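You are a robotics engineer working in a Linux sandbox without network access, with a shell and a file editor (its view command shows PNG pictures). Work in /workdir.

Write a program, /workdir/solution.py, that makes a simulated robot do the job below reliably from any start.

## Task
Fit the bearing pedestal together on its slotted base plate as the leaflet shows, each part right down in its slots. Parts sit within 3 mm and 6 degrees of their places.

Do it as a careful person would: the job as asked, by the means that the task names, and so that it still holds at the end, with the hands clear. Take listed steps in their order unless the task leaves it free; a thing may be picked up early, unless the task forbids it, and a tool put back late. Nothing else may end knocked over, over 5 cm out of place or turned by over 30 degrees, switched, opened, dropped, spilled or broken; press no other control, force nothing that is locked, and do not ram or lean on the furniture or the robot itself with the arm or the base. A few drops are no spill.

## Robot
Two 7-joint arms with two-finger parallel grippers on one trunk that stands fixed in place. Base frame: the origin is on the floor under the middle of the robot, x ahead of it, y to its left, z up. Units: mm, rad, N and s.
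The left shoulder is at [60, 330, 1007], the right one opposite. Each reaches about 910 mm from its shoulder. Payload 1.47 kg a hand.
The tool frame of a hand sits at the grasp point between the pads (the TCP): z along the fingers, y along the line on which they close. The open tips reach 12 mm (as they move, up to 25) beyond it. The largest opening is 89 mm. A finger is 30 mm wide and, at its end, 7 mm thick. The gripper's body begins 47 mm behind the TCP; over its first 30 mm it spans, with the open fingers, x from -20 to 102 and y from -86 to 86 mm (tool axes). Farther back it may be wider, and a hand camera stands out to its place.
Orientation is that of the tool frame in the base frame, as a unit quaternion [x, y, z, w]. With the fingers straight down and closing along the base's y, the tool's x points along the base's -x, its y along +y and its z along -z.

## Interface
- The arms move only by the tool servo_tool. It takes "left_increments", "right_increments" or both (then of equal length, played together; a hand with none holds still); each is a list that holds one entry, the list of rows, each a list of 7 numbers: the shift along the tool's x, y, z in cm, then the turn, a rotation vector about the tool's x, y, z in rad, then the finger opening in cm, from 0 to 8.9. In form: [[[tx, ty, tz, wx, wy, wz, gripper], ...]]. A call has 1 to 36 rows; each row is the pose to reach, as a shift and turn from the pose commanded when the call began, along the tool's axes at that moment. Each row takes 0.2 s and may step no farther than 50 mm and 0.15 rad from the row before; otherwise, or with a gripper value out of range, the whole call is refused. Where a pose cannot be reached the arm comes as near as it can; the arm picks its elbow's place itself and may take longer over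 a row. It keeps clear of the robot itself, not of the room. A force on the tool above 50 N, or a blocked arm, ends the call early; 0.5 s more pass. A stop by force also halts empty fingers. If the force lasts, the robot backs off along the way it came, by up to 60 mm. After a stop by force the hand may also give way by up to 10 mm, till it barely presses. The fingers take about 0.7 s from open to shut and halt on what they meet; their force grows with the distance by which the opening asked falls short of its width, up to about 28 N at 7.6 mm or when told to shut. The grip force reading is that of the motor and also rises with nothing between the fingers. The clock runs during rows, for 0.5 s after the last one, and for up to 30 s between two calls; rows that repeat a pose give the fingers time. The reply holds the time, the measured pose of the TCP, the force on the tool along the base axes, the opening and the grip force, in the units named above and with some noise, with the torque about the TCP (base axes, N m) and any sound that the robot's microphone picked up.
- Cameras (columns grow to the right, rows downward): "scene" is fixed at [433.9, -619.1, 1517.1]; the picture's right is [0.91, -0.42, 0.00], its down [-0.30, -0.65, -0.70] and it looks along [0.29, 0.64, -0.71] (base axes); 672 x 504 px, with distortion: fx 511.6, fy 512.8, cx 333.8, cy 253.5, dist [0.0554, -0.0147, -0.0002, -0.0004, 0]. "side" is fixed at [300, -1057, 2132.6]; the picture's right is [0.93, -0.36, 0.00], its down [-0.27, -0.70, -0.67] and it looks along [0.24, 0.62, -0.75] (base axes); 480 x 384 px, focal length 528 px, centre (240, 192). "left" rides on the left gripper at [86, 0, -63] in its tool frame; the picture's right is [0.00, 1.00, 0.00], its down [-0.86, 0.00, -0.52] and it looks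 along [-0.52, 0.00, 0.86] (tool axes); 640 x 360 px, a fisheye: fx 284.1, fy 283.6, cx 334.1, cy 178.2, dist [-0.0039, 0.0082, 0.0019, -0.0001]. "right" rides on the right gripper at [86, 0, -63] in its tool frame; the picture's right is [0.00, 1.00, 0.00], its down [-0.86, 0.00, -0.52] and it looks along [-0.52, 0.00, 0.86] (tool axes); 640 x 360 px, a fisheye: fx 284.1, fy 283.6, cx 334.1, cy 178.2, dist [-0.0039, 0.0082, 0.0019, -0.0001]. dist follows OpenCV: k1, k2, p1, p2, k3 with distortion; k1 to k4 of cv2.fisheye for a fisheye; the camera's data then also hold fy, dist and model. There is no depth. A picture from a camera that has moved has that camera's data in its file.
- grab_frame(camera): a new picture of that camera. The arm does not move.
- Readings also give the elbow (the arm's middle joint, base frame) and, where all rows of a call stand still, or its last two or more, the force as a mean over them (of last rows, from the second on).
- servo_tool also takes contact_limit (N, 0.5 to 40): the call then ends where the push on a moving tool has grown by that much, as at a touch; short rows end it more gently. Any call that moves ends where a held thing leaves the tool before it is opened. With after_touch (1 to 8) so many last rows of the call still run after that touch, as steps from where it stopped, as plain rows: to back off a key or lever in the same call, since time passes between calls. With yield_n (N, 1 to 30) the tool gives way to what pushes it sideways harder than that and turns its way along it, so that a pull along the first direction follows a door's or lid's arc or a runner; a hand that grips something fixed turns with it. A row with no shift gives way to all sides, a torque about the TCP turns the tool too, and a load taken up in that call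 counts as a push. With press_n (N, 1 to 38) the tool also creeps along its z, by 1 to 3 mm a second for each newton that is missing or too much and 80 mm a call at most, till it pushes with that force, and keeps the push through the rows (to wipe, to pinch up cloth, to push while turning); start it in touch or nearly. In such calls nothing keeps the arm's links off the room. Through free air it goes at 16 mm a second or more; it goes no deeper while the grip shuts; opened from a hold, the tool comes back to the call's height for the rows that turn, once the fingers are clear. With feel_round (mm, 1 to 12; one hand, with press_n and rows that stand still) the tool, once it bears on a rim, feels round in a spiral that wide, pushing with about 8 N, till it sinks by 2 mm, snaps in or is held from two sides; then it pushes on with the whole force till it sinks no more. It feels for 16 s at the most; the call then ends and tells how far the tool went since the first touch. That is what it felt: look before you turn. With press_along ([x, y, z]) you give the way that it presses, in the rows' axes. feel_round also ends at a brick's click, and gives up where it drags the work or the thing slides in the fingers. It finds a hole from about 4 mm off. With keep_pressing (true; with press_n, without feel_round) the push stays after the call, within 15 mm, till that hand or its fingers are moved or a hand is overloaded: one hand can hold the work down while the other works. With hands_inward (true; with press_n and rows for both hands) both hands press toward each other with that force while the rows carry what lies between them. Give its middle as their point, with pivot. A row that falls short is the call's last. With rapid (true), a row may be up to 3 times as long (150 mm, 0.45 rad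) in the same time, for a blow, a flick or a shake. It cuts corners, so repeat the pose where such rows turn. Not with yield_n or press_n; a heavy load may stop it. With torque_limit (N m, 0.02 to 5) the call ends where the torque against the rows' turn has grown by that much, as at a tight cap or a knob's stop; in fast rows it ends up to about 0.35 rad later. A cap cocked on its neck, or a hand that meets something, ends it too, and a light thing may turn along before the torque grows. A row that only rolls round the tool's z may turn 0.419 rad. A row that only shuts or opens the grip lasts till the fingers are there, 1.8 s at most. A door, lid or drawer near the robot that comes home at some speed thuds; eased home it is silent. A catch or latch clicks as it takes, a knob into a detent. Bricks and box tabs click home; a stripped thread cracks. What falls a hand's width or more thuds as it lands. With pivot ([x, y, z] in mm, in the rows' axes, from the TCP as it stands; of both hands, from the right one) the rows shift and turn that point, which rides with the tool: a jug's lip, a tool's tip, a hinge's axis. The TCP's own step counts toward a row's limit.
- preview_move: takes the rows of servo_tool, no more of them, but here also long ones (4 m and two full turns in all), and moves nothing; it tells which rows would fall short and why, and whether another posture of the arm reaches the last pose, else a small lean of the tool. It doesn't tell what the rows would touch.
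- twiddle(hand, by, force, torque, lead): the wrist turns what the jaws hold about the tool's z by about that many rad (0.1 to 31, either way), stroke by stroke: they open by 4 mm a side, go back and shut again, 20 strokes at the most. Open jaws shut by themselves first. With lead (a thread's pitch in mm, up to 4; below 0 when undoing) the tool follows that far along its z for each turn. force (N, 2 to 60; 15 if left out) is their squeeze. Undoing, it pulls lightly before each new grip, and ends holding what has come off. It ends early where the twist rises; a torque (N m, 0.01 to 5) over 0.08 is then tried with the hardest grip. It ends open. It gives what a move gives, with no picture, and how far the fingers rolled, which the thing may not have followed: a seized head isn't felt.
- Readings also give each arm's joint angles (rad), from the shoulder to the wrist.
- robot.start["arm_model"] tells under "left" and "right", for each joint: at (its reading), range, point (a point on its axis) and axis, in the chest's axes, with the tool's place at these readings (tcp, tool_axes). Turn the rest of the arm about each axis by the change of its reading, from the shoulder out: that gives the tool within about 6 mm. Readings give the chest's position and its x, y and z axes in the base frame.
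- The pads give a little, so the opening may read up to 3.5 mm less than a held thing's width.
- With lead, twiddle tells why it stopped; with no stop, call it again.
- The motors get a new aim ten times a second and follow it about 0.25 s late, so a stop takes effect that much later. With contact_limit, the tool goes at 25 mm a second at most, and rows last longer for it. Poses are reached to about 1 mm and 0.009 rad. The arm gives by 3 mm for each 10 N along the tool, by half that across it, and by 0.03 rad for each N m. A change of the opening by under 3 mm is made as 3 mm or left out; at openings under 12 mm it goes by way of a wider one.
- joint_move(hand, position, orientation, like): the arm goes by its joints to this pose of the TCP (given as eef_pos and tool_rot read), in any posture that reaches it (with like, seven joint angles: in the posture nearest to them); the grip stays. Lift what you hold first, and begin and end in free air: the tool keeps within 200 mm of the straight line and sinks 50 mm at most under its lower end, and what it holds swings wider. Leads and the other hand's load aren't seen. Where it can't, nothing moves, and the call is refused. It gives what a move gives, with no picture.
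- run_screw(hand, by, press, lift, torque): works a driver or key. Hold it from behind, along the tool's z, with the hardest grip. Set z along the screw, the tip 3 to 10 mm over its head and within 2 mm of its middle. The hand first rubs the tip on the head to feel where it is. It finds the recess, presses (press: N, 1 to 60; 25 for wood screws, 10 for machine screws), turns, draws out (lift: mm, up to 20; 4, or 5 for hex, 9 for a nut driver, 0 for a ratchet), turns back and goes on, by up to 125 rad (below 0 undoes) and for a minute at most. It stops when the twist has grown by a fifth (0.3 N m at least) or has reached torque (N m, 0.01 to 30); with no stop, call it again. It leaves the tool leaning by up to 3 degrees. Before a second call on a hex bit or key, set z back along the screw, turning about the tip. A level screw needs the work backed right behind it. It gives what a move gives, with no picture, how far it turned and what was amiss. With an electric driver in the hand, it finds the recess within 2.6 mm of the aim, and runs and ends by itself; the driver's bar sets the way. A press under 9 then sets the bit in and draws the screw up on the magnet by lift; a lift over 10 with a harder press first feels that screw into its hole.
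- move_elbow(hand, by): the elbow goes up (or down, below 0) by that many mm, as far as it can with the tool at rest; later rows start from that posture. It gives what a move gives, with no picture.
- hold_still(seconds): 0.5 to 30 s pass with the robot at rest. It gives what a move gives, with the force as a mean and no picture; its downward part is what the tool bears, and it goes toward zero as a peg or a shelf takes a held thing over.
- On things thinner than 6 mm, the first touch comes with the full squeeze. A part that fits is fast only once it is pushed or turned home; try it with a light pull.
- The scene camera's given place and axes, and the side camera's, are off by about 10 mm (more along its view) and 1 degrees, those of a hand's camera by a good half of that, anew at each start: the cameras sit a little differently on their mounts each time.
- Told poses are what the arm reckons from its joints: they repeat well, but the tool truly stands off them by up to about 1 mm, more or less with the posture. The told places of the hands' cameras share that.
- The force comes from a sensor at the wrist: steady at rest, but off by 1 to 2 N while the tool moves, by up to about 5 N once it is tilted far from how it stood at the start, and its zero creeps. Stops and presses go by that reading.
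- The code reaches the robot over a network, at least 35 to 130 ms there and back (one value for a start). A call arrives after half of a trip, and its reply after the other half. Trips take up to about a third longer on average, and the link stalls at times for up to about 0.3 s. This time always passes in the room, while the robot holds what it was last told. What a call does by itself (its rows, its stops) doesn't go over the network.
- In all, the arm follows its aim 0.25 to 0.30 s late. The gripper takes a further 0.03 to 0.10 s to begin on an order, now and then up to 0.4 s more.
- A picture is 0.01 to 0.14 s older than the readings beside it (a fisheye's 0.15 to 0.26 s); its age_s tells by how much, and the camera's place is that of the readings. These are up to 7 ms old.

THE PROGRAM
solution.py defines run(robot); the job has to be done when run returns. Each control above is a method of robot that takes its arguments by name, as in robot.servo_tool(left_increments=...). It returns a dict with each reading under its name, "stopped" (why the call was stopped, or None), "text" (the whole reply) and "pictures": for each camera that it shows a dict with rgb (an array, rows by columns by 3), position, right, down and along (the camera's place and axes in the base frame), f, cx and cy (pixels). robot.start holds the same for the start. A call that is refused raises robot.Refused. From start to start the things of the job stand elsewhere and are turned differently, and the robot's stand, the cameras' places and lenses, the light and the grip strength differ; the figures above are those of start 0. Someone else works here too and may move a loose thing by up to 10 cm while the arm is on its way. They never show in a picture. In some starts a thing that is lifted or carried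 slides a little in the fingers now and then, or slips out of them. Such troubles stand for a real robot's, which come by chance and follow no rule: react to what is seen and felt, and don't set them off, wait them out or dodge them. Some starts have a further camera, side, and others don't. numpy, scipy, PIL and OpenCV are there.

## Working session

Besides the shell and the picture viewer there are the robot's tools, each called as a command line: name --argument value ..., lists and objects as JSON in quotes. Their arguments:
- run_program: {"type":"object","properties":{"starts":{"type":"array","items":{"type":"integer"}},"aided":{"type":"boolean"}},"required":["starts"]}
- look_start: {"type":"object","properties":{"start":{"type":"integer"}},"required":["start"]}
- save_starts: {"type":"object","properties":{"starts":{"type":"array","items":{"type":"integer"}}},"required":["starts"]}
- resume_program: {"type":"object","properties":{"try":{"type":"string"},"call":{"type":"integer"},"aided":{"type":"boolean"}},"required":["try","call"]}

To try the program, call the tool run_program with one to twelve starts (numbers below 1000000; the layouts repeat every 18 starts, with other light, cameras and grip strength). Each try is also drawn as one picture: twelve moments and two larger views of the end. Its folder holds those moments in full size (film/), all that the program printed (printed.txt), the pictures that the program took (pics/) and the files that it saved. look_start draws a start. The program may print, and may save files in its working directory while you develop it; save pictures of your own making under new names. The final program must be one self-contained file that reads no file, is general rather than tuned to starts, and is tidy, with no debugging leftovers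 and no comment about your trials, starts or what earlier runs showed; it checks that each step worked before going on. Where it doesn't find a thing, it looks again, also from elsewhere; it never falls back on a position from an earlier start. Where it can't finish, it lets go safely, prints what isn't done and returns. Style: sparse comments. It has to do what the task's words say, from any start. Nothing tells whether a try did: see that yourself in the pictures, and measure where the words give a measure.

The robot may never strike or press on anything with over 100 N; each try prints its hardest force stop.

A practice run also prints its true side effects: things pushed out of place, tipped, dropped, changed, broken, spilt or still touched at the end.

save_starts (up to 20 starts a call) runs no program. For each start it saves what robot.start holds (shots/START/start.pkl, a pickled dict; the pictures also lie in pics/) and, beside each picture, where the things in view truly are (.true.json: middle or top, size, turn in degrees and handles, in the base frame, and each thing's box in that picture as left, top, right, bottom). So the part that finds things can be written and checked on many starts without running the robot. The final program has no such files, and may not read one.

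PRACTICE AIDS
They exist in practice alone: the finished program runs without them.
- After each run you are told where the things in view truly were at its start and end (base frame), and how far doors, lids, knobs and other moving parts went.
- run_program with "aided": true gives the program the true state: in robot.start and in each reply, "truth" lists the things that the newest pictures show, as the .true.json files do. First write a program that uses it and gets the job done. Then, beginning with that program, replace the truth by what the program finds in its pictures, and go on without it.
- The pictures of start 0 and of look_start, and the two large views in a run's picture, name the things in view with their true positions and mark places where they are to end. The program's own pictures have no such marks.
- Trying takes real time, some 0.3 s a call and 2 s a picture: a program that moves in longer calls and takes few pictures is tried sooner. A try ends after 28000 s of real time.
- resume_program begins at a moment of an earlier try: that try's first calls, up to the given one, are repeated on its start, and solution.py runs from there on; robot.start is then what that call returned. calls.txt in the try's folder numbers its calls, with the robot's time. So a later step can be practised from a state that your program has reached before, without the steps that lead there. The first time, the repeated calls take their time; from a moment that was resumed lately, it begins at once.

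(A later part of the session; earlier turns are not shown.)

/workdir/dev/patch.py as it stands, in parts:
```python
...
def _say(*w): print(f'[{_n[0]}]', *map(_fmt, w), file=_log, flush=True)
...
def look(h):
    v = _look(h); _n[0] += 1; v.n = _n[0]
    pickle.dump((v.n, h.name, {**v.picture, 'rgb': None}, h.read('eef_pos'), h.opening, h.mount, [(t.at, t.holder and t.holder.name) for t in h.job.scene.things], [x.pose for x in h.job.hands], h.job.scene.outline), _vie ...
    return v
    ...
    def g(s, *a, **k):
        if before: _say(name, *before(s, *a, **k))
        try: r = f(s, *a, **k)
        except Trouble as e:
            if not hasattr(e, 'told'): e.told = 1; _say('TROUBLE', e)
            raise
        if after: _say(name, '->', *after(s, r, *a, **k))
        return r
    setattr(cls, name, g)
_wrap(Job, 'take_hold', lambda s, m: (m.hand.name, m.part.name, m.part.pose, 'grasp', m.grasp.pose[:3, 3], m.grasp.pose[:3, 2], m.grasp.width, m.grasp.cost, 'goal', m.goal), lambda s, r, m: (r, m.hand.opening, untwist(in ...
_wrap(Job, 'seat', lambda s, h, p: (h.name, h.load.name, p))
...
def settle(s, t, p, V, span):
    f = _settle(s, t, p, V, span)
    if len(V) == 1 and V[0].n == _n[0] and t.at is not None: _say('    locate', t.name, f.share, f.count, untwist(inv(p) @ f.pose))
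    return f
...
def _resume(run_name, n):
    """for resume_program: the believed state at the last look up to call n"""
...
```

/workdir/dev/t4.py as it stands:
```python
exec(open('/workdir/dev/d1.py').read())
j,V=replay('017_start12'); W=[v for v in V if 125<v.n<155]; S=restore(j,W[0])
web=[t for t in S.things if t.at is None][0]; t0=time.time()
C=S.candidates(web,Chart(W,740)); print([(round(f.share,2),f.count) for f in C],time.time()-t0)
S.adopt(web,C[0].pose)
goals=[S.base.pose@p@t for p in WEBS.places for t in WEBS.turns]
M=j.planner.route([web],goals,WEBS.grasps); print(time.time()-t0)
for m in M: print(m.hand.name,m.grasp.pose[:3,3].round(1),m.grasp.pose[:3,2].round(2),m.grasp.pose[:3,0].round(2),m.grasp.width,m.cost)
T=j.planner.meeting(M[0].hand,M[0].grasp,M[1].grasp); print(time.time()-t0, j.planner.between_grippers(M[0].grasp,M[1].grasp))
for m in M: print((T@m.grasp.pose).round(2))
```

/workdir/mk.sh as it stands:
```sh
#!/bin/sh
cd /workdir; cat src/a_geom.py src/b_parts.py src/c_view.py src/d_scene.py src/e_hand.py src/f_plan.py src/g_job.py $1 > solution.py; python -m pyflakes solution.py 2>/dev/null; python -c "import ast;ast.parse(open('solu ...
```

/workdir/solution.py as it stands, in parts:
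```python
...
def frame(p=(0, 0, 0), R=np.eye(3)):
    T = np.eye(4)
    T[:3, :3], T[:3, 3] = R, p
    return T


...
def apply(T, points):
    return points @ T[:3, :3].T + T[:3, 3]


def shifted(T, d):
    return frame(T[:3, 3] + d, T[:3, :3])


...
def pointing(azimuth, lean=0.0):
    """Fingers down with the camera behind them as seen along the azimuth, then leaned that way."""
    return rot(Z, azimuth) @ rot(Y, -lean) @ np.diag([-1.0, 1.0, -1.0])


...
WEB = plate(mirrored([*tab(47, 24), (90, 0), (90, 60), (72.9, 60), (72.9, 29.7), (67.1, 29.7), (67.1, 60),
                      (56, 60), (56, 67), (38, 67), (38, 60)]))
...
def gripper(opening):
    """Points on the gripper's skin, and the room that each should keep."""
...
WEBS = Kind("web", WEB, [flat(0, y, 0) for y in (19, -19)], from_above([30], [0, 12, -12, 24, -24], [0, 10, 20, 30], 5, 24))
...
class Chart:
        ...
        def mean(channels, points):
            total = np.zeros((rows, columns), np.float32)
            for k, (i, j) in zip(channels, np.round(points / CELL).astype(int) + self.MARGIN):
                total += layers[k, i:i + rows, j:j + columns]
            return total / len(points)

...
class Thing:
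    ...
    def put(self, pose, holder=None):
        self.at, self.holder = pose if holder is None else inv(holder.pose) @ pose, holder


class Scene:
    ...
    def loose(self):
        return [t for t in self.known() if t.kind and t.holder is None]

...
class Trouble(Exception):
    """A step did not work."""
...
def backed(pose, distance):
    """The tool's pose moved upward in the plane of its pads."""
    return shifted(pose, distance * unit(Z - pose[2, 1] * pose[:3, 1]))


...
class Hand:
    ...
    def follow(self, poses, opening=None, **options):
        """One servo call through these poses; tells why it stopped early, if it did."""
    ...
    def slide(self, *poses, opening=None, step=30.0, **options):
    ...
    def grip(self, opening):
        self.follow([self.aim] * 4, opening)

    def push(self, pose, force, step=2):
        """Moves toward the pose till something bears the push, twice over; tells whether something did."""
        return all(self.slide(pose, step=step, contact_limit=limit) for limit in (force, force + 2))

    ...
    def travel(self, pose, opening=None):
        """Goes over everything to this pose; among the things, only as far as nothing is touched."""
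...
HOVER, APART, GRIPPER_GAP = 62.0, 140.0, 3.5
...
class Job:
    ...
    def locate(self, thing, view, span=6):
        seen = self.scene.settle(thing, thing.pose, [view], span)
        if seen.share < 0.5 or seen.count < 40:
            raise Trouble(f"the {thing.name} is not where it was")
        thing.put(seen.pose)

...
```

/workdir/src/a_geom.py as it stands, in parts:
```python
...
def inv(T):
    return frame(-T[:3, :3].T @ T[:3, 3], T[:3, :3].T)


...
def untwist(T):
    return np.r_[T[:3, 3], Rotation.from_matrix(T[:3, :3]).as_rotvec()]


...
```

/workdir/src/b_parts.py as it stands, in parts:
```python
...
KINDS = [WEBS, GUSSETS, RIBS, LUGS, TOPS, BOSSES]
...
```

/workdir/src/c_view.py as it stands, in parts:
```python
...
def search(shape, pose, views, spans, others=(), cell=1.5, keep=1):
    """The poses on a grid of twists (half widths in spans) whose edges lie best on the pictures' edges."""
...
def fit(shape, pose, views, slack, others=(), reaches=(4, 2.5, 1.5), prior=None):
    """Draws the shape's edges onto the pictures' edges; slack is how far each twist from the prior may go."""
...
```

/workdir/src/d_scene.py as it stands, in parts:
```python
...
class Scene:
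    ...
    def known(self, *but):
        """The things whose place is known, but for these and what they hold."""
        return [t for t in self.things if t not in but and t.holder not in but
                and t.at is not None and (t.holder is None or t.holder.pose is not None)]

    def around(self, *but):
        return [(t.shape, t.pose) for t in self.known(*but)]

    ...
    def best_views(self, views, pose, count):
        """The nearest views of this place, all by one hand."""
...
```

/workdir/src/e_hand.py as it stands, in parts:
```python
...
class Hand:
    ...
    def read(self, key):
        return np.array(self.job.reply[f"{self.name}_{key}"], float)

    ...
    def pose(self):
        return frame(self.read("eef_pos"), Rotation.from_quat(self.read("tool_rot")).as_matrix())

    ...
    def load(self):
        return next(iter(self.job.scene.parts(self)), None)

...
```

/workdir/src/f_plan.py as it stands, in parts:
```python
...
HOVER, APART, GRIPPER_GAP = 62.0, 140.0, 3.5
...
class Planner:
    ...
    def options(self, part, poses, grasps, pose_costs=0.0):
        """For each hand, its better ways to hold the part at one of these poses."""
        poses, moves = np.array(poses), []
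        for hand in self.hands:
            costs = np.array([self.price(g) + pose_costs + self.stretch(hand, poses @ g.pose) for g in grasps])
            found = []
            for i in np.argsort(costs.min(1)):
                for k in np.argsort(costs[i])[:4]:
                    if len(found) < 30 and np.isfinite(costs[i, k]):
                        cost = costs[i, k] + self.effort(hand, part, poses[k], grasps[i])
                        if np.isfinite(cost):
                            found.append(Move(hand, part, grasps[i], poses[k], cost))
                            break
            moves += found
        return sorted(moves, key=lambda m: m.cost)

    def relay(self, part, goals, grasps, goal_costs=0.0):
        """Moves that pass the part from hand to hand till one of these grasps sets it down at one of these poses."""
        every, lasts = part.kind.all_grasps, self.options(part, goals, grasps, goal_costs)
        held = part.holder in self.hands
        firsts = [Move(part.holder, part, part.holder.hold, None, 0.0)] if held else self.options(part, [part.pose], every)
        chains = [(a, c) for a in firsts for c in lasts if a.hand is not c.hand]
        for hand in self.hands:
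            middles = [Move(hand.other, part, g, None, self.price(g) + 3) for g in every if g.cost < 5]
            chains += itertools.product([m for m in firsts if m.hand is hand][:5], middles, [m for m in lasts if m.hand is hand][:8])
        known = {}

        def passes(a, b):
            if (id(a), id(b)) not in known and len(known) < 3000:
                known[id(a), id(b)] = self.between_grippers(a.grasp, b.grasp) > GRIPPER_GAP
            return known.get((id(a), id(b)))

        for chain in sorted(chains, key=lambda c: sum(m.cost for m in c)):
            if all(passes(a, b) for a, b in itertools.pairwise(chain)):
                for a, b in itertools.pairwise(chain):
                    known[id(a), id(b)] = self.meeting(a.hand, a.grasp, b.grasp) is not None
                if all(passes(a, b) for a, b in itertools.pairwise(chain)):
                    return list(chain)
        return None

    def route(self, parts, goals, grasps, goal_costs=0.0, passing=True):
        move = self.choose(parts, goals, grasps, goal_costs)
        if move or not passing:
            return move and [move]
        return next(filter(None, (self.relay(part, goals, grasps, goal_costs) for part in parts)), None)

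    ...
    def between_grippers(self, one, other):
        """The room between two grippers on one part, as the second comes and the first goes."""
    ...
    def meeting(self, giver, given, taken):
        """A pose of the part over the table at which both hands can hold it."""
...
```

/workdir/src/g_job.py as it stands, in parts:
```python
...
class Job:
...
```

```bash
cd /workdir; sed -i 's/if len(found) < 30 and/if len(found) < 80 and/' src/f_plan.py; cat > dev/t6.py <<'E'
exec(open('/workdir/dev/d1.py').read())
r=R(); r.start=pickle.load(open('/workdir/shots/12/start.pkl','rb')); j=Job(r); P=j.planner
def d(g): return f"{g.pose[:3,3].round()} z{g.pose[:3,2].round(2)} x{g.pose[:3,0].round(1)} w{g.width} c{g.cost:.1f}"
for k in KINDS[:4]:
    E=[g for g in k.all_grasps if g.width>10 and abs(g.pose[1,2])>.99 and g.pose[1,2]>0]; t0=time.time()
    rows=sorted([(a.cost+b.cost,P.between_grippers(a,b),a,b) for a in E for b in k.grasps],key=lambda r:r[0])
    print(k.name,len(rows),time.time()-t0,max(r[1] for r in rows))
    for c,gap,a,b in [r for r in rows if r[1]>3.5][:4]: print('  ',round(c,1),round(gap,1),d(a),'|',d(b), P.meeting(j.hands[0],a,b) is not None)
E
python dev/t6.py
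```

```text
web 1960 3.5305068492889404 27.759731479955175
   6.5 5.7 [ -8. -18.  30.] z[ 0.  1. -0.] x[-1.  0.  0.] w60 c3.4 | [30.  0. 58.] z[-0.34  0.   -0.94] x[-0.9  0.   0.3] w5 c3.0 True
   6.5 6.6 [ -8. -18.  30.] z[ 0.  1. -0.] x[-1.  0.  0.] w60 c3.4 | [30. -0. 58.] z[-0.34  0.   -0.94] x[ 0.9 -0.  -0.3] w5 c3.0 True
   6.5 5.7 [ -8. -18.  30.] z[ 0.  1. -0.] x[ 1. -0. -0.] w60 c3.4 | [30.  0. 58.] z[-0.34  0.   -0.94] x[-0.9  0.   0.3] w5 c3.0 True
   6.5 6.6 [ -8. -18.  30.] z[ 0.  1. -0.] x[ 1. -0. -0.] w60 c3.4 | [30. -0. 58.] z[-0.34  0.   -0.94] x[ 0.9 -0.  -0.3] w5 c3.0 True
gusset 960 3.0053882598876953 12.826859954303577
   3.9 4.6 [  4. -21.  10.] z[ 0.  1. -0.] x[-0. -0. -1.] w43 c3.7 | [ 2.  0. 38.] z[ 0.  0. -1.] x[-1.  0.  0.] w5 c0.2 True
   3.9 4.6 [  4. -21.  10.] z[ 0.  1. -0.] x[-0. -0. -1.] w43 c3.7 | [ 2.  0. 38.] z[ 0.  0. -1.] x[ 1. -0.  0.] w5 c0.2 True
   3.9 4.6 [  4. -21.   2.] z[ 0.  1. -0.] x[-0. -0. -1.] w43 c3.7 | [ 2.  0. 38.] z[ 0.  0. -1.] x[-1.  0.  0.] w5 c0.2 True
   3.9 4.6 [  4. -21.   2.] z[ 0.  1. -0.] x[-0. -0. -1.] w43 c3.7 | [ 2.  0. 38.] z[ 0.  0. -1.] x[ 1. -0.  0.] w5 c0.2 True
rib 480 1.1962215900421143 inf
   6.8 6.0 [ -8. -18.  30.] z[ 0.  1. -0.] x[-1.  0.  0.] w60 c3.4 | [40.  0. 42.] z[ 0.  0. -1.] x[ 1. -0.  0.] w5 c3.3 True
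   6.8 6.0 [ -8. -18.  30.] z[ 0.  1. -0.] x[ 1. -0. -0.] w60 c3.4 | [40.  0. 42.] z[ 0.  0. -1.] x[ 1. -0.  0.] w5 c3.3 True
   6.8 6.1 [  8. -18.  30.] z[ 0.  1. -0.] x[-1.  0.  0.] w60 c3.4 | [-40.   0.  42.] z[ 0.  0. -1.] x[-1.  0.  0.] w5 c3.3 True
   6.8 6.1 [  8. -18.  30.] z[ 0.  1. -0.] x[ 1. -0. -0.] w60 c3.4 | [-40.   0.  42.] z[ 0.  0. -1.] x[-1.  0.  0.] w5 c3.3 True
lug 1008 4.567909240722656 27.444119751671433
   3.0 6.4 [  0. -21.  21.] z[ 0.  1. -0.] x[-0. -0. -1.] w44 c3.0 | [ 0.  0. 46.] z[ 0.  0. -1.] x[-1.  0.  0.] w5 c0.0 True
   3.0 6.4 [  0. -21.  21.] z[ 0.  1. -0.] x[-0. -0. -1.] w44 c3.0 | [ 0.  0. 46.] z[ 0.  0. -1.] x[ 1. -0.  0.] w5 c0.0 True
   3.0 6.4 [ -0. -21.  21.] z[ 0.  1. -0.] x[0. 0. 1.] w44 c3.0 | [ 0.  0. 46.] z[ 0.  0. -1.] x[-1.  0.  0.] w5 c0.0 True
   3.0 6.4 [ -0. -21.  21.] z[ 0.  1. -0.] x[0. 0. 1.] w44 c3.0 | [ 0.  0. 46.] z[ 0.  0. -1.] x[ 1. -0.  0.] w5 c0.0 True
```

```bash
cd /workdir; python - <<'E'
s=open('src/f_plan.py').read()
old=s[s.index("        known = {}\n"):s.index("    def route(")]
new='''        gaps, best, least = {}, None, np.inf
        for chain in sorted(chains, key=lambda c: sum(m.cost for m in c)):
            cost, pairs = sum(m.cost for m in chain), list(itertools.pairwise(chain))
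            if cost >= least:
                break
            for a, b in pairs:
                key = id(a.grasp), id(b.grasp)
                if cost < least and key not in gaps:
                    gaps[key] = self.between_grippers(a.grasp, b.grasp)
                cost += 0.3 * max(0, 10 - gaps[key]) if cost < least and gaps[key] > GRIPPER_GAP else np.inf
            if cost < least and all(self.meeting(a.hand, a.grasp, b.grasp) is not None for a, b in pairs):
                best, least = chain, cost
        return best

'''
s=s.replace(old,new)
open('src/f_plan.py','w').write(s)
E
python dev/t4.py;  ./mk.sh dev/patch.py; echo "_resume('017_start12', 125)" >> solution.py
```

```text
[(np.float64(0.75), 942), (np.float64(0.75), 942), (np.float64(0.76), 930), (np.float64(0.75), 942), (np.float64(0.61), 1049), (np.float64(0.61), 1004), (np.float64(0.59), 1015), (np.float64(0.52), 934), (np.float64(0.52), 934), (np.float64(0.46), 925), (np.float64(0.41), 945), (np.float64(0.41), 813)] 16.14303731918335
26.560637712478638
left [ 15.9 -18.5  30. ] [ 0.  1. -0.] [ 1. -0. -0.] 60 4.454973435839474
right [-27.5   0.   56.1] [ 0.17  0.   -0.98] [-0.98  0.   -0.17] 5 2.5256885385177568
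26.949021816253662 9.931262316671852
[[ -0.99   0.06  -0.11 580.34]
 [  0.13   0.45  -0.88  16.84]
 [ -0.    -0.89  -0.46 952.52]
 [  0.     0.     0.     1.  ]]
[[  0.99  -0.11  -0.11 619.66]
 [ -0.05  -0.88   0.47 -16.84]
 [ -0.15  -0.46  -0.88 967.48]
 [  0.     0.     0.     1.  ]]
1794 solution.py
```

resume_program --try "017_start12" --call 125

```text
start 12: the program ran to its end; ended at 1385 s after 446 calls; force stops 0; side effects: none; picture: runs/019_start12/film.png
truly, at the start (base frame, mm): slotted base plate middle [571.0, -11.0, 744.0], turned -17.0 degrees; long web plate middle [718.0, 290.0, 788.0], turned -76.0 degrees; cross rib middle [675.0, -231.0, 784.0], turned 8.0 degrees; lifting lug middle [592.0, 341.0, 780.0], turned 14.0 degrees; round boss middle [604.0, -75.0, 760.0], turned 84.0 degrees; long web plate middle [670.0, 278.0, 788.0], turned -76.0 degrees; cross rib middle [682.0, -282.0, 784.0], turned 8.0 degrees; lifting lug middle [604.0, 293.0, 780.0], turned 14.0 degrees; round boss middle [758.0, 22.0, 752.0], turned 81.0 degrees; gusset middle [733.0, -336.0, 779.0], turned 8.0 degrees; gusset middle [741.0, -395.0, 779.0], turned 8.0 degrees; gusset middle [647.0, -348.0, 779.0], turned -172.0 degrees; gusset middle [655.0, -407.0, 779.0], turned -172.0 degrees; top plate middle [468.0, 212.0, 760.0], turned -84.0 degrees; small parts board middle [688.0, -322.0, 749.0], turned -82.0 degrees; plate rest middle [484.0, 280.0, 748.0], turned -111.0 degrees
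truly, at the end (base frame, mm): slotted base plate middle [571.0, -11.0, 744.0], turned -17.0 degrees; long web plate middle [801.0, 464.0, 742.0], turned -89.0 degrees; cross rib middle [675.0, -231.0, 784.0], turned 8.0 degrees; lifting lug middle [592.0, 341.0, 780.0], turned 14.0 degrees; round boss middle [580.0, -159.0, 752.0], turned 53.0 degrees; long web plate middle [565.0, -29.0, 778.0], turned 163.0 degrees; cross rib middle [682.0, -282.0, 784.0], turned 8.0 degrees; lifting lug middle [604.0, 293.0, 780.0], turned 14.0 degrees; round boss middle [758.0, 22.0, 752.0], turned 81.0 degrees; gusset middle [733.0, -336.0, 779.0], turned 8.0 degrees; gusset middle [741.0, -395.0, 779.0], turned 8.0 degrees; gusset middle [647.0, -348.0, 779.0], turned -172.0 degrees; gusset middle [655.0, -407.0, 779.0], turned -172.0 degrees; top plate middle [468.0, 212.0, 760.0], turned -84.0 degrees; plate rest middle [484.0, 280.0, 748.0], turned -111.0 degrees
there is no way to set a web aside; looking again
there is no way to set a web aside; looking again
there is no way to set a web aside; looking again
there is no way to set a web aside; looking again
there is no way to set a web aside; looking again
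there is no way to set a web aside; looking again
there is no way to set a web aside; looking again
Not finished there is no way to set a web aside
```

```bash
cd /workdir; grep -v "^      " runs/019_start12/log.txt | cut -c1-260 | head -70
```

```text
[131]   !! servo_tool None ['heard: thud']
[153] seek boss 8
[153] candidates ->  | 0.46 239 [758.  22. 751.]  | 0.45 225 [761.  25. 755.]  | 0.43 239 [758.  22. 751.]  | 0.43 222 [761.  26. 756.]
[173] candidates ->  | 0.61 249 [758.  23. 752.]  | 0.60 253 [758.  23. 752.]  | 0.60 247 [758.  23. 752.]  | 0.60 252 [758.  23. 752.]
[173] seek -> [752.5  23.9 752. ] yaw 80.7 up [15.  55.3] None
[173] seek web 8
[173] candidates ->  | 0.57 824 [663. 278. 788.]  | 0.56 760 [658. 274. 807.]  | 0.53 829 [658. 273. 799.]  | 0.52 812 [657. 277. 801.]
[186] candidates ->  | 0.76 881 [663. 277. 787.]  | 0.76 881 [663. 277. 787.]  | 0.75 833 [663. 277. 787.]  | 0.68 975 [801. 466. 742.]
[186] seek -> [669.  278.7 757.9] yaw 103.8 up [ -0.1 -11.5] None
[186] seek web 8
[186] candidates ->  | 0.53 1100 [800. 466. 744.]
[205] candidates ->  | 0.79 1201 [801. 466. 743.]  | 0.80 1091 [801. 466. 742.]  | 0.80 1091 [801. 466. 742.]  | 0.80 1091 [801. 466. 742.]
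[205] seek -> [830.9 465.9 742. ] yaw -89.3 up [-0.1 57.3] None
[205] review -> 
[205] take_hold left web [669.  278.7 757.9] yaw 103.8 up [ -0.1 -11.5] grasp [ 0.    0.   53.89] [ 0.  0. -1.] 5 0.00 goal [564.8 -29.2 748.6] yaw -16.9 up [-0.  -0.1]
[211]     locate web 0.88 236 [-0.71 -0.2  -1.44 -0.14  0.36  0.09]
[214] take_hold -> True 4.70 [-0.39 -0.09 -0.49 -0.04  0.16  0.09] [-1.   2.3  0. ]
[216] seat left web [-0. 19.  0.] yaw 180.0 up [-0.  0.]
[220]     held 0.84 99 [-0.09 -0.03 -0.12  0.03  0.22  0.06] 0.93 101 [-0.09 -0.06 -1.5   0.06 -0.71  0.08]
[220]     locate base plate 0.85 409 [-0.72 -1.45 -1.2   0.    0.02  0.1 ]
[224]     held 0.80 99 [ 0.08 -0.01 -0.06 -0.04  0.13  0.03] 0.81 102 [-0.1  -0.02 -3.05 -0.05 -2.14  0.05]
[224]     locate base plate 0.85 300 [ 0.28 -0.14  0.37 -0.02  0.03 -0.02]
[226]     touch [ 0.12 -0.01 -1.59] [ 0.   0.1 -2.2]
[228]     pressed True [ 0.35 -0.06 -1.69] [-0.9  0.9  0.8]
[232]     locate base plate 0.86 530 [-0.12  0.18 -0.02 -0.07 -0.04  0.03]
[232] park web
[232] TROUBLE there is no way to set a web aside
[261] seek boss 8
[261] candidates ->  | 0.40 219 [761.  24. 754.]  | 0.39 239 [758.  23. 752.]  | 0.39 239 [758.  23. 752.]  | 0.38 258 [764.  22. 752.]
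[281] candidates ->  | 0.55 227 [757.  23. 752.]  | 0.54 230 [757.  23. 752.]  | 0.54 231 [757.  23. 752.]  | 0.53 230 [757.  24. 752.]
[281] seek -> [751.9  24.3 752.5] yaw -100.5 up [-17.1 -54.4] None
[281] review -> 
[281] park web
[281] TROUBLE there is no way to set a web aside
[309] seek boss 8
[309] candidates ->  | 0.42 252 [763.  22. 753.]  | 0.42 244 [761.  23. 753.]  | 0.41 258 [764.  22. 752.]  | 0.42 224 [761.  25. 754.]
[329] candidates ->  | 0.63 247 [757.  23. 752.]  | 0.62 251 [757.  23. 752.]  | 0.61 249 [757.  23. 752.]  | 0.61 247 [757.  23. 752.]
[329] seek -> [751.6  23.9 752.3] yaw -97.0 up [  8.4 -56.4] None
[329] review -> 
[329] park web
[329] TROUBLE there is no way to set a web aside
[357] seek boss 8
[357] candidates ->  | 0.43 225 [763.  21. 749.]  | 0.41 251 [761.  23. 753.]  | 0.41 239 [758.  23. 753.]  | 0.40 221 [761.  23. 753.]
[377] candidates ->  | 0.65 251 [757.  23. 751.]  | 0.61 250 [757.  23. 751.]  | 0.56 248 [757.  23. 751.]  | 0.52 252 [758.  23. 752.]
[377] seek -> [751.7  24.1 751.9] yaw 94.3 up [-52.3  22.8] None
[377] review -> 
[377] park web
[377] TROUBLE there is no way to set a web aside
[405] seek boss 8
[405] candidates ->  | 0.44 222 [763.  19. 747.]  | 0.42 245 [762.  19. 752.]  | 0.43 223 [761.  23. 755.]  | 0.40 257 [764.  22. 752.]
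[425] candidates ->  | 0.60 246 [757.  24. 752.]  | 0.59 248 [757.  24. 752.]  | 0.58 245 [757.  24. 753.]  | 0.57 250 [757.  23. 752.]
[425] seek -> [751.6  24.5 752.9] yaw 80.0 up [ 5.5 56.7] None
[425] review -> 
[425] park web
[425] TROUBLE there is no way to set a web aside
[453] seek boss 8
[453] candidates ->  | 0.41 258 [763.  22. 753.]  | 0.41 211 [762.  24. 753.]  | 0.40 251 [762.  23. 753.]  | 0.39 244 [761.  20. 753.]
[473] candidates ->  | 0.58 250 [757.  23. 753.]  | 0.57 249 [757.  23. 752.]  | 0.56 251 [757.  23. 752.]  | 0.55 251 [758.  23. 752.]
[473] seek -> [751.8  23.9 753.1] yaw -97.8 up [  1.9 -57. ] None
[473] review -> 
[473] park web
[473] TROUBLE there is no way to set a web aside
[501] seek boss 8
[501] candidates ->  | 0.48 251 [761.  23. 753.]  | 0.47 224 [761.  24. 754.]  | 0.46 242 [761.  23. 753.]  | 0.45 239 [758.  23. 752.]
[521] candidates ->  | 0.58 253 [757.  23. 752.]  | 0.58 251 [757.  23. 752.]  | 0.57 249 [757.  23. 752.]  | 0.57 247 [758.  23. 752.]
[521] seek -> [751.8  23.8 752.3] yaw -95.9 up [ 18.8 -53.9] None
[521] review -> 
[521] park web
[521] TROUBLE there is no way to set a web aside
[549] seek boss 8
```

View /workdir/runs/019_start12/film.png

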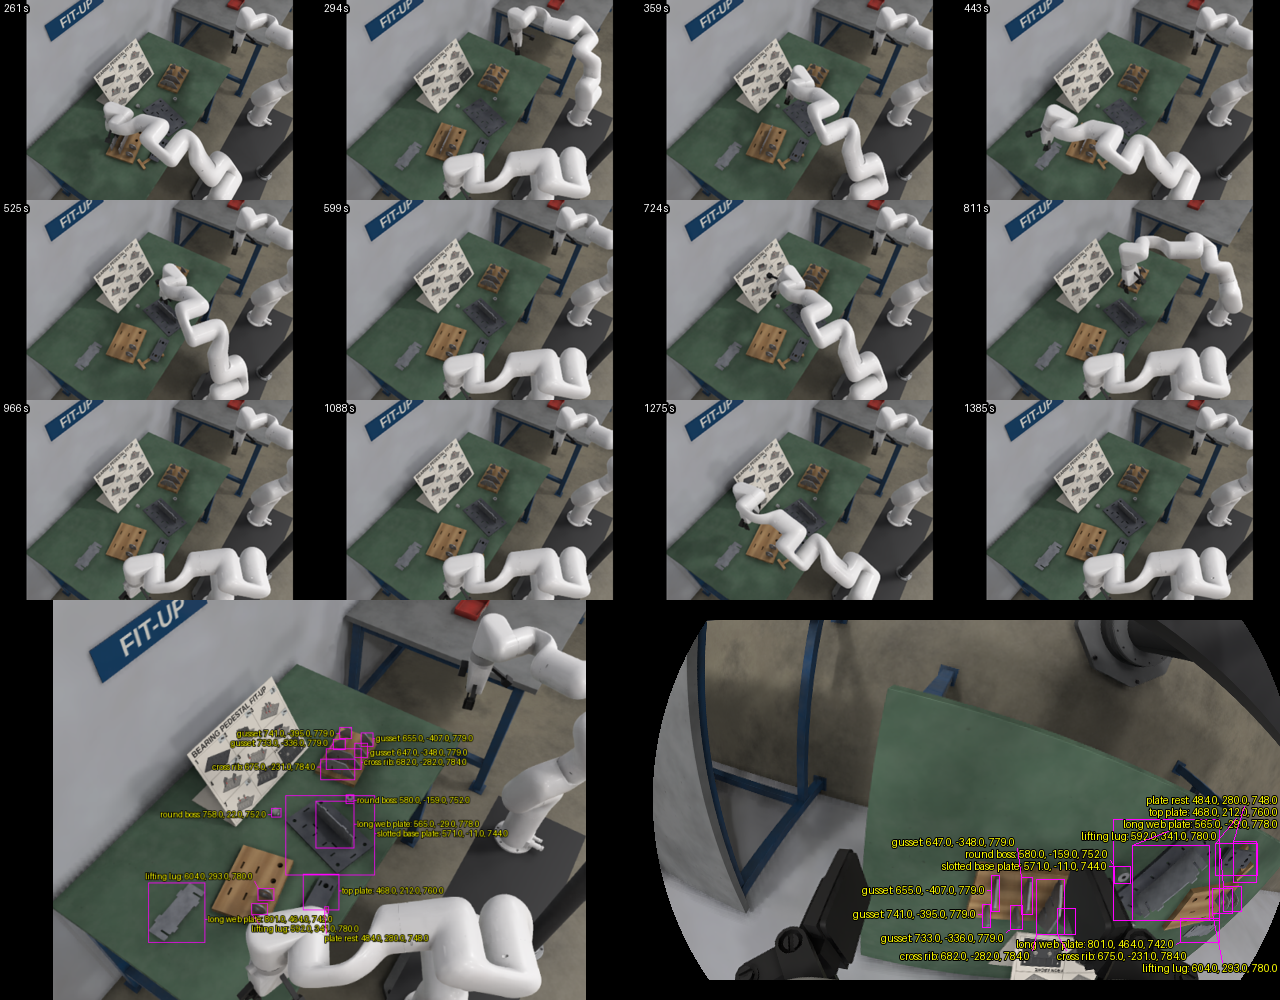

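```bash
cd /workdir; sed -n 118,130p runs/017_start12/calls.txt; echo; sed -n '1,3p;120,132p' runs/019_start12/calls.txt; cat > dev/t7.py <<'E'
exec(open('/workdir/dev/d1.py').read())
for run,n0,n1 in (('017_start12',0,68),('017_start12',125,155),('017_start10',0,68),('017_start10',126,160)):
    j,V=replay(run); W=[v for v in V if n0<v.n<n1]; S=restore(j,[v for v in V if v.n>=max(n0,69)][0])
    out=[]
    for t in S.known():
        if t.holder in (S.large,S.small):
            B=S.best_views(W,t.pose,4); o=S.around(t)
            f=fit(t.shape,search(t.shape,t.pose,B,[0,0,0,.3,0,0],o)[0],B,[.5,.5,.5,.1,.01,.01],o); out.append(f"{t.name} {np.degrees(untwist(inv(t.pose)@f.pose)[3]):.1f} ({f.share:.2f})")
    print(run,n0,' '.join(out))
E
python dev/t7.py
```

```text
118 253.5 s hold_still
119 253.5 s grab_frame
120 254.6 s servo_tool
121 257.7 s servo_tool
122 259.3 s servo_tool
123 260.9 s servo_tool
124 262.7 s servo_tool
125 265.2 s joint_move
126 268.7 s joint_move
127 270.6 s servo_tool
128 271.7 s hold_still
129 271.8 s grab_frame
130 278.8 s joint_move

1 6.4 s joint_move
2 13.1 s joint_move
3 14.1 s hold_still
120 254.6 s servo_tool
121 257.7 s servo_tool
122 259.3 s servo_tool
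123 260.9 s servo_tool
124 262.7 s servo_tool
125 265.2 s joint_move
126 266.7 s servo_tool
127 270.1 s joint_move
128 271.2 s hold_still
129 271.2 s grab_frame
130 278.3 s joint_move
131 279.7 s servo_tool
132 280.8 s hold_still
017_start12 0 web -0.1 (0.77) web 0.3 (0.75) lug -0.1 (0.79) lug -0.1 (0.75) rib -0.0 (0.75) rib 0.2 (0.76) gusset 0.3 (0.60) gusset -0.0 (0.75) gusset 0.3 (0.66) gusset -0.2 (0.83)
017_start12 125 web 0.4 (0.76) lug -0.2 (0.80) lug 0.1 (0.76) rib 0.1 (0.77) rib 0.2 (0.75) gusset 0.5 (0.62) gusset -0.3 (0.77) gusset 0.6 (0.64) gusset -0.3 (0.84)
017_start10 0 web 0.4 (0.81) web 0.0 (0.78) lug -0.2 (0.84) lug 0.0 (0.73) rib -0.3 (0.74) rib 0.1 (0.79) gusset -0.1 (0.63) gusset 0.2 (0.83) gusset -0.2 (0.66) gusset 0.4 (0.76)
017_start10 126 web -1.1 (0.80) web 0.2 (0.78) lug -0.3 (0.79) lug -0.6 (0.73) rib -0.1 (0.73) rib -0.1 (0.78) gusset 0.1 (0.63) gusset 0.3 (0.88) gusset -0.4 (0.71) gusset 0.2 (0.77)
```

```bash
cd /workdir; ls runs/019_start12/pics | head -30; cat runs/018_start12/printed.txt; sed -n 122,130p runs/018_start12/calls.txt; python - <<'E'
import cv2,glob,numpy as np
P=sorted(p for p in glob.glob('/workdir/runs/019_start12/pics/*.png') if 'left' in p)
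print(P[:4])
cv2.imwrite('/workdir/pics/v1.png',np.hstack([cv2.imread(p) for p in P[:3]][-2:]))
E
```

```text
157_left.json
157_left.png
162_left.json
162_left.png
165_left.json
165_left.png
168_left.json
168_left.png
173_right.json
173_right.png
177_right.json
177_right.png
180_right.json
180_right.png
184_right.json
184_right.png
190_left.json
190_left.png
195_left.json
195_left.png
201_left.json
201_left.png
206_left.json
206_left.png
211_left.json
211_left.png
214_left.json
214_left.png
217_left.json
217_left.png
[718.5 290.7 951.3] 4.7 262.7
0 267.9 [588.7  -8.6 950.6] 4.7 [-0.1  0.1 -4.3] [-2. -3. -1.] None
1 273.1 [718.7 290.9 950.5] 4.7 [-0.2  0.1 -4.1] [-1. -5.  0.] None
2 278.4 [588.3  -9.5 950.5] 4.7 [ 0.  -0.1 -4. ] [ 2. -1. -1.] None
3 283.7 [718.3 290.8 951.3] 4.7 [-0.1 -0.2 -4.1] [ 4. -2.  1.] None
4 288.7 [588.   -8.8 950.9] 0.0 [-0.1  0.2 -0.1] [-2. -2.  0.] stopped in row 23 (left hand): the held thing left the tool; the commanded pose is now the measured one
122 259.3 s servo_tool
123 260.9 s servo_tool
124 262.7 s servo_tool
125 267.9 s servo_tool
126 273.1 s servo_tool
127 278.4 s servo_tool
128 283.7 s servo_tool
129 288.7 s servo_tool
['/workdir/runs/019_start12/pics/157_left.png', '/workdir/runs/019_start12/pics/162_left.png', '/workdir/runs/019_start12/pics/165_left.png', '/workdir/runs/019_start12/pics/168_left.png']
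```

View /workdir/pics/v1.png

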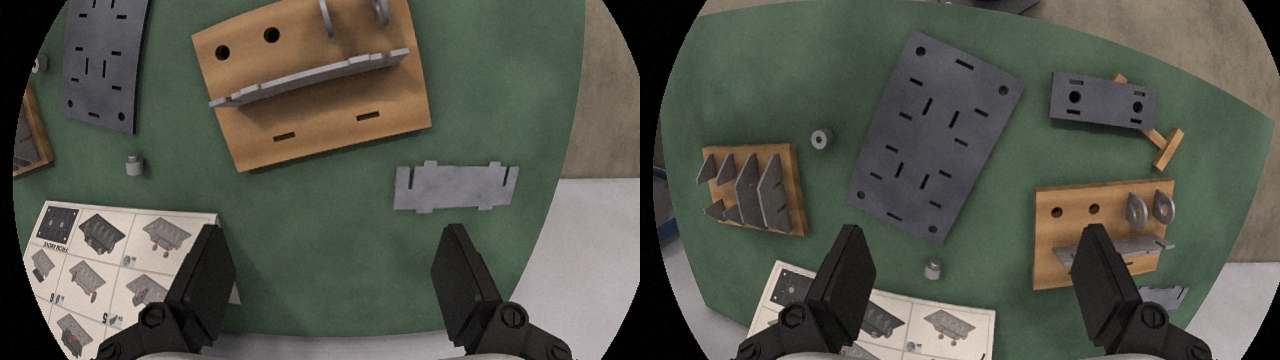

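```bash
cd /workdir; ./mk.sh dev/patch.py; cat >> solution.py <<'E'
_resume('019_start12', 232)
def _hook(job):
    S=job.scene; h=job.hands[0]; web=[t for t in S.loose() if t.kind is WEBS][0]
    for force,lean in ((6,35),(12,35),(8,10)):
        c=apply(web.pose,WEB.middle); R=pointing(0,np.radians(lean))
        P=gripper(0)[0]@R.T; low=P[P[:,2]<P[:,2].min()+.1].mean(0)
        T=frame(c+2.5*Z-low,R)
        h.travel(backed(T,HOVER),30); job.locate(web,h.look(),12); c=apply(web.pose,WEB.middle); T=frame(c+2.5*Z-low,R)
        _say('web',web.pose)
        h.slide(backed(T,10),opening=0); h.push(backed(T,-8),3,step=2); _say('touch',(h.pose-T)[:3,3],h.read('wrist_force'))
        h.slide(shifted(h.aim,-force*.3*Z)); _say('pressed',(h.pose-T)[:3,3],h.read('wrist_force'))
        for k in range(2):
            h.slide(shifted(h.aim,[-20,0,0]),step=4); _say('drag',(h.pose-T)[:3,3],h.read('wrist_force'))
        h.slide(shifted(h.aim,HOVER*Z),opening=0); h.grip(60)
        v=h.look(); fs=[S.settle(web,shifted(web.pose,[-d,0,0]),[v],10) for d in (0,20,40)]; f=max(fs,key=lambda f:f.merit); web.put(f.pose); _say('after',f.share,web.pose)
E
```

```text
1794 solution.py
```

resume_program --try "019_start12" --call 232

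```text
start 12: the program ran to its end; ended at 1448 s after 388 calls; force stops 0; side effects: none; picture: runs/020_start12/film.png
truly, at the start (base frame, mm): slotted base plate middle [571.0, -11.0, 744.0], turned -17.0 degrees; long web plate middle [718.0, 290.0, 788.0], turned -76.0 degrees; cross rib middle [675.0, -231.0, 784.0], turned 8.0 degrees; lifting lug middle [592.0, 341.0, 780.0], turned 14.0 degrees; round boss middle [604.0, -75.0, 760.0], turned 84.0 degrees; long web plate middle [670.0, 278.0, 788.0], turned -76.0 degrees; cross rib middle [682.0, -282.0, 784.0], turned 8.0 degrees; lifting lug middle [604.0, 293.0, 780.0], turned 14.0 degrees; round boss middle [758.0, 22.0, 752.0], turned 81.0 degrees; gusset middle [733.0, -336.0, 779.0], turned 8.0 degrees; gusset middle [741.0, -395.0, 779.0], turned 8.0 degrees; gusset middle [647.0, -348.0, 779.0], turned -172.0 degrees; gusset middle [655.0, -407.0, 779.0], turned -172.0 degrees; top plate middle [468.0, 212.0, 760.0], turned -84.0 degrees; small parts board middle [688.0, -322.0, 749.0], turned -82.0 degrees; plate rest middle [484.0, 280.0, 748.0], turned -111.0 degrees
truly, at the end (base frame, mm): slotted base plate middle [571.0, -11.0, 744.0], turned -17.0 degrees; long web plate middle [790.0, 466.0, 742.0], turned -87.0 degrees; cross rib middle [675.0, -231.0, 784.0], turned 8.0 degrees; lifting lug middle [592.0, 341.0, 780.0], turned 14.0 degrees; round boss middle [580.0, -159.0, 752.0], turned 53.0 degrees; long web plate middle [565.0, -29.0, 778.0], turned 163.0 degrees; cross rib middle [682.0, -282.0, 784.0], turned 8.0 degrees; lifting lug middle [604.0, 293.0, 780.0], turned 14.0 degrees; round boss middle [758.0, 22.0, 752.0], turned 81.0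 degrees; gusset middle [733.0, -336.0, 779.0], turned 8.0 degrees; gusset middle [741.0, -395.0, 779.0], turned 8.0 degrees; gusset middle [647.0, -348.0, 779.0], turned -172.0 degrees; gusset middle [655.0, -407.0, 779.0], turned -172.0 degrees; top plate middle [468.0, 212.0, 760.0], turned -84.0 degrees; plate rest middle [484.0, 280.0, 748.0], turned -111.0 degrees
there is no way to set a web aside; looking again
there is no way to set a web aside; looking again
there is no way to set a web aside; looking again
there is no way to set a web aside; looking again
there is no way to set a web aside; looking again
there is no way to set a web aside; looking again
there is no way to set a web aside; looking again
Not finished there is no way to set a web aside
```

```bash
cd /workdir; grep -v "^      " runs/020_start12/log.txt | cut -c1-200 | head -26
```

```text
[239]     locate web 0.82 390 [-0.18  0.45 -0.02 -0.17  0.02 -0.01]
[239] web [830.9 466.1 742.5] yaw -89.3 up [-0.1 57.3]
[242] touch [-0.07  0.06  0.63] [-0.8  0.   0.3]
[243] pressed [0.03 0.06 0.53] [-1.7 -0.1  2.6]
[244] drag [-19.57  -0.24   0.53] [1.8 0.1 3.6]
[245] drag [-40.47   0.56  -1.27] [-0.3  0.3 -0.1]
[249]     locate web 0.80 390 [-0.3  -0.11  0.52  0.11  0.07 -0.06]
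[249]     locate web 0.32 390 [  3.     2.15 -12.1    1.2   -2.91  -0.25]
[249]     locate web 0.11 390 [ 2.61 -0.13 -9.92  0.42 -2.92 -1.31]
[249] after 0.80 [830.4 466.4 742.3] yaw -89.2 up [-0.2 57.3]
[255]     locate web 0.84 390 [ 0.25 -0.01  0.11 -0.15 -0.06  0.06]
[255] web [830.3 466.2 742.3] yaw -89.3 up [-0.1 57.3]
[258] touch [ 0.27 -0.37  0.62] [-0.7  0.4  0.2]
[259] pressed [ 0.37 -0.27  0.52] [-2.  -1.2  4.6]
[260] drag [-18.13  -0.07   0.72] [2.  0.1 3.8]
[261] drag [-40.23   0.53  -2.98] [-0.3  0.3 -0.3]
[265]     locate web 0.81 390 [-0.06  0.19  1.21  0.15 -0.12  0.01]
[265]     locate web 0.49 390 [  1.51   3.57 -12.69   2.64  -2.04   1.14]
[265]     locate web 0.10 390 [ -0.03   0.23 -10.13   0.73  -1.99   0.61]
[265] after 0.81 [829.1 466.2 742.5] yaw -89.4 up [-0.1 57.3]
[271]     locate web 0.68 396 [ 0.3  -0.4  -0.19 -0.47 -0.03 -0.01]
[271] web [829.3 465.9 742.1] yaw -89.4 up [-0.1 57.3]
[274] touch [ 0.56 -0.21  0.86] [-0.6  0.1  0.4]
[275] pressed [ 0.76 -0.21  0.86] [-1.9 -0.2  3.6]
[276] drag [-19.34  -0.21   0.86] [1.9 0.4 3.9]
[277] drag [-38.54  -0.71   0.96] [2.  0.5 4.6]
```

```bash
cd /workdir; ./mk.sh dev/patch.py; cat >> solution.py <<'E'
_resume('019_start12', 232)
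def _hook(job):
    S=job.scene; h=job.hands[0]; web=[t for t in S.loose() if t.kind is WEBS][0]
    for force,lean in ((12,35),(22,35),(15,10)):
        c=apply(web.pose,WEB.middle); R=pointing(0,np.radians(lean))
        P=gripper(0)[0]@R.T; low=P[P[:,2]<P[:,2].min()+.1].mean(0)
        T=frame(c+2.5*Z-low,R)
        h.travel(backed(T,HOVER),30); job.locate(web,h.look(),12); c=apply(web.pose,WEB.middle); T=frame(c+2.5*Z-low,R)
        _say('web',web.pose)
        h.slide(backed(T,10),opening=0); h.push(backed(T,-8),3,step=2); _say('touch',(h.pose-T)[:3,3],h.read('wrist_force'))
        h.follow([h.aim]*8+[shifted(h.aim,[-2*k,0,0]) for k in range(1,16)]+[shifted(h.aim,[-30,0,0])]*2,press_n=force,press_along=(-h.aim[2,:3]).tolist()); _say('drag',(h.pose-T)[:3,3],h.read('wrist_force'),job.reply['text'][:300])
        h.slide(shifted(h.aim,HOVER*Z),opening=0); h.grip(60)
        v=h.look(); fs=[S.settle(web,shifted(web.pose,[-d,0,0]),[v],10) for d in (0,15,30)]; f=max(fs,key=lambda f:f.merit); web.put(f.pose); _say('after',f.share,web.pose)
    raise Trouble('end')
E
```

```text
1794 solution.py
```

resume_program --try "019_start12" --call 232

```text
start 12: the program ran to its end; ended at 587 s after 42 calls; force stops 0; side effects: none; picture: runs/021_start12/film.png
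truly, at the start (base frame, mm): slotted base plate middle [571.0, -11.0, 744.0], turned -17.0 degrees; long web plate middle [718.0, 290.0, 788.0], turned -76.0 degrees; cross rib middle [675.0, -231.0, 784.0], turned 8.0 degrees; lifting lug middle [592.0, 341.0, 780.0], turned 14.0 degrees; round boss middle [604.0, -75.0, 760.0], turned 84.0 degrees; long web plate middle [670.0, 278.0, 788.0], turned -76.0 degrees; cross rib middle [682.0, -282.0, 784.0], turned 8.0 degrees; lifting lug middle [604.0, 293.0, 780.0], turned 14.0 degrees; round boss middle [758.0, 22.0, 752.0], turned 81.0 degrees; gusset middle [733.0, -336.0, 779.0], turned 8.0 degrees; gusset middle [741.0, -395.0, 779.0], turned 8.0 degrees; gusset middle [647.0, -348.0, 779.0], turned -172.0 degrees; gusset middle [655.0, -407.0, 779.0], turned -172.0 degrees; top plate middle [468.0, 212.0, 760.0], turned -84.0 degrees; small parts board middle [688.0, -322.0, 749.0], turned -82.0 degrees; plate rest middle [484.0, 280.0, 748.0], turned -111.0 degrees
truly, at the end (base frame, mm): slotted base plate middle [571.0, -11.0, 744.0], turned -17.0 degrees; long web plate middle [717.0, 469.0, 742.0], turned -70.0 degrees; cross rib middle [675.0, -231.0, 784.0], turned 8.0 degrees; lifting lug middle [586.0, 336.0, 780.0], turned 15.0 degrees; round boss middle [580.0, -159.0, 752.0], turned 53.0 degrees; long web plate middle [565.0, -29.0, 778.0], turned 163.0 degrees; cross rib middle [682.0, -282.0, 784.0], turned 8.0 degrees; lifting lug middle [599.0, 288.0, 780.0], turned 15.0 degrees; round boss middle [758.0, 22.0, 752.0], turned 81.0 degrees; gusset middle [733.0, -336.0, 779.0], turned 8.0 degrees; gusset middle [741.0, -395.0, 779.0], turned 8.0 degrees; gusset middle [647.0, -348.0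, 779.0], turned -172.0 degrees; gusset middle [655.0, -407.0, 779.0], turned -172.0 degrees; top plate middle [468.0, 212.0, 760.0], turned -84.0 degrees; plate rest middle [484.0, 280.0, 748.0], turned -111.0 degrees
Not finished end
```

```bash
cd /workdir; grep -v "locate" runs/021_start12/log.txt | cut -c1-300 | head -26
```

```text
[238] web [830.8 466.  742.4] yaw -89.2 up [-0.1 57.3]
[241] touch [0.38 0.01 0.6 ] [-0.7  0.3  0.4]
[242] drag [-24.22   0.61   0.6 ] [ 4.   0.2 11.9] time: 537.4
left_eef_pos: [775.3, 466.2, 773.5]
left_tool_rot: [-0.001, 0.95, 0.003, 0.311]
left_wrist_force: [4.0, 0.2, 11.9]
left_mean force: [4.14, 0.24, 11.78]
left_moment: [0.01, -0.26, -0.03]
left_grip_width: 0.0
left_grip_force: 21.9
left_joint angles: [-0.215, 0.866, 0.082, 1.599, 0.62, 0.06
[246] after 0.78 [802.1 465.7 742.4] yaw -90.8 up [-0.  57.3]
[250] web [801.9 465.8 742.1] yaw -90.7 up [-0.  57.3]
[253] touch [-0.25 -0.1   0.78] [-0.5  0.2  0. ]
[254] drag [-18.75   2.1    0.58] [ 7.7  1.  21.6] time: 556.0
left_eef_pos: [751.9, 468.3, 773.3]
left_tool_rot: [0.002, 0.946, 0.004, 0.323]
left_wrist_force: [7.7, 1.0, 21.6]
left_mean force: [7.54, 1.04, 21.72]
left_moment: [0.01, -0.39, -0.03]
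left_grip_width: 0.0
left_grip_force: 21.9
left_joint angles: [-0.309, 0.817, 0.201, 1.712, 0.691, -0.
[258] after 0.75 [774.9 471.9 742.3] yaw -84.0 up [-0.1 57.3]
[264] web [774.4 471.3 741.9] yaw -83.9 up [-0.1 57.3]
[267] touch [0.31 0.21 1.03] [-0.4  0.5  0. ]
```

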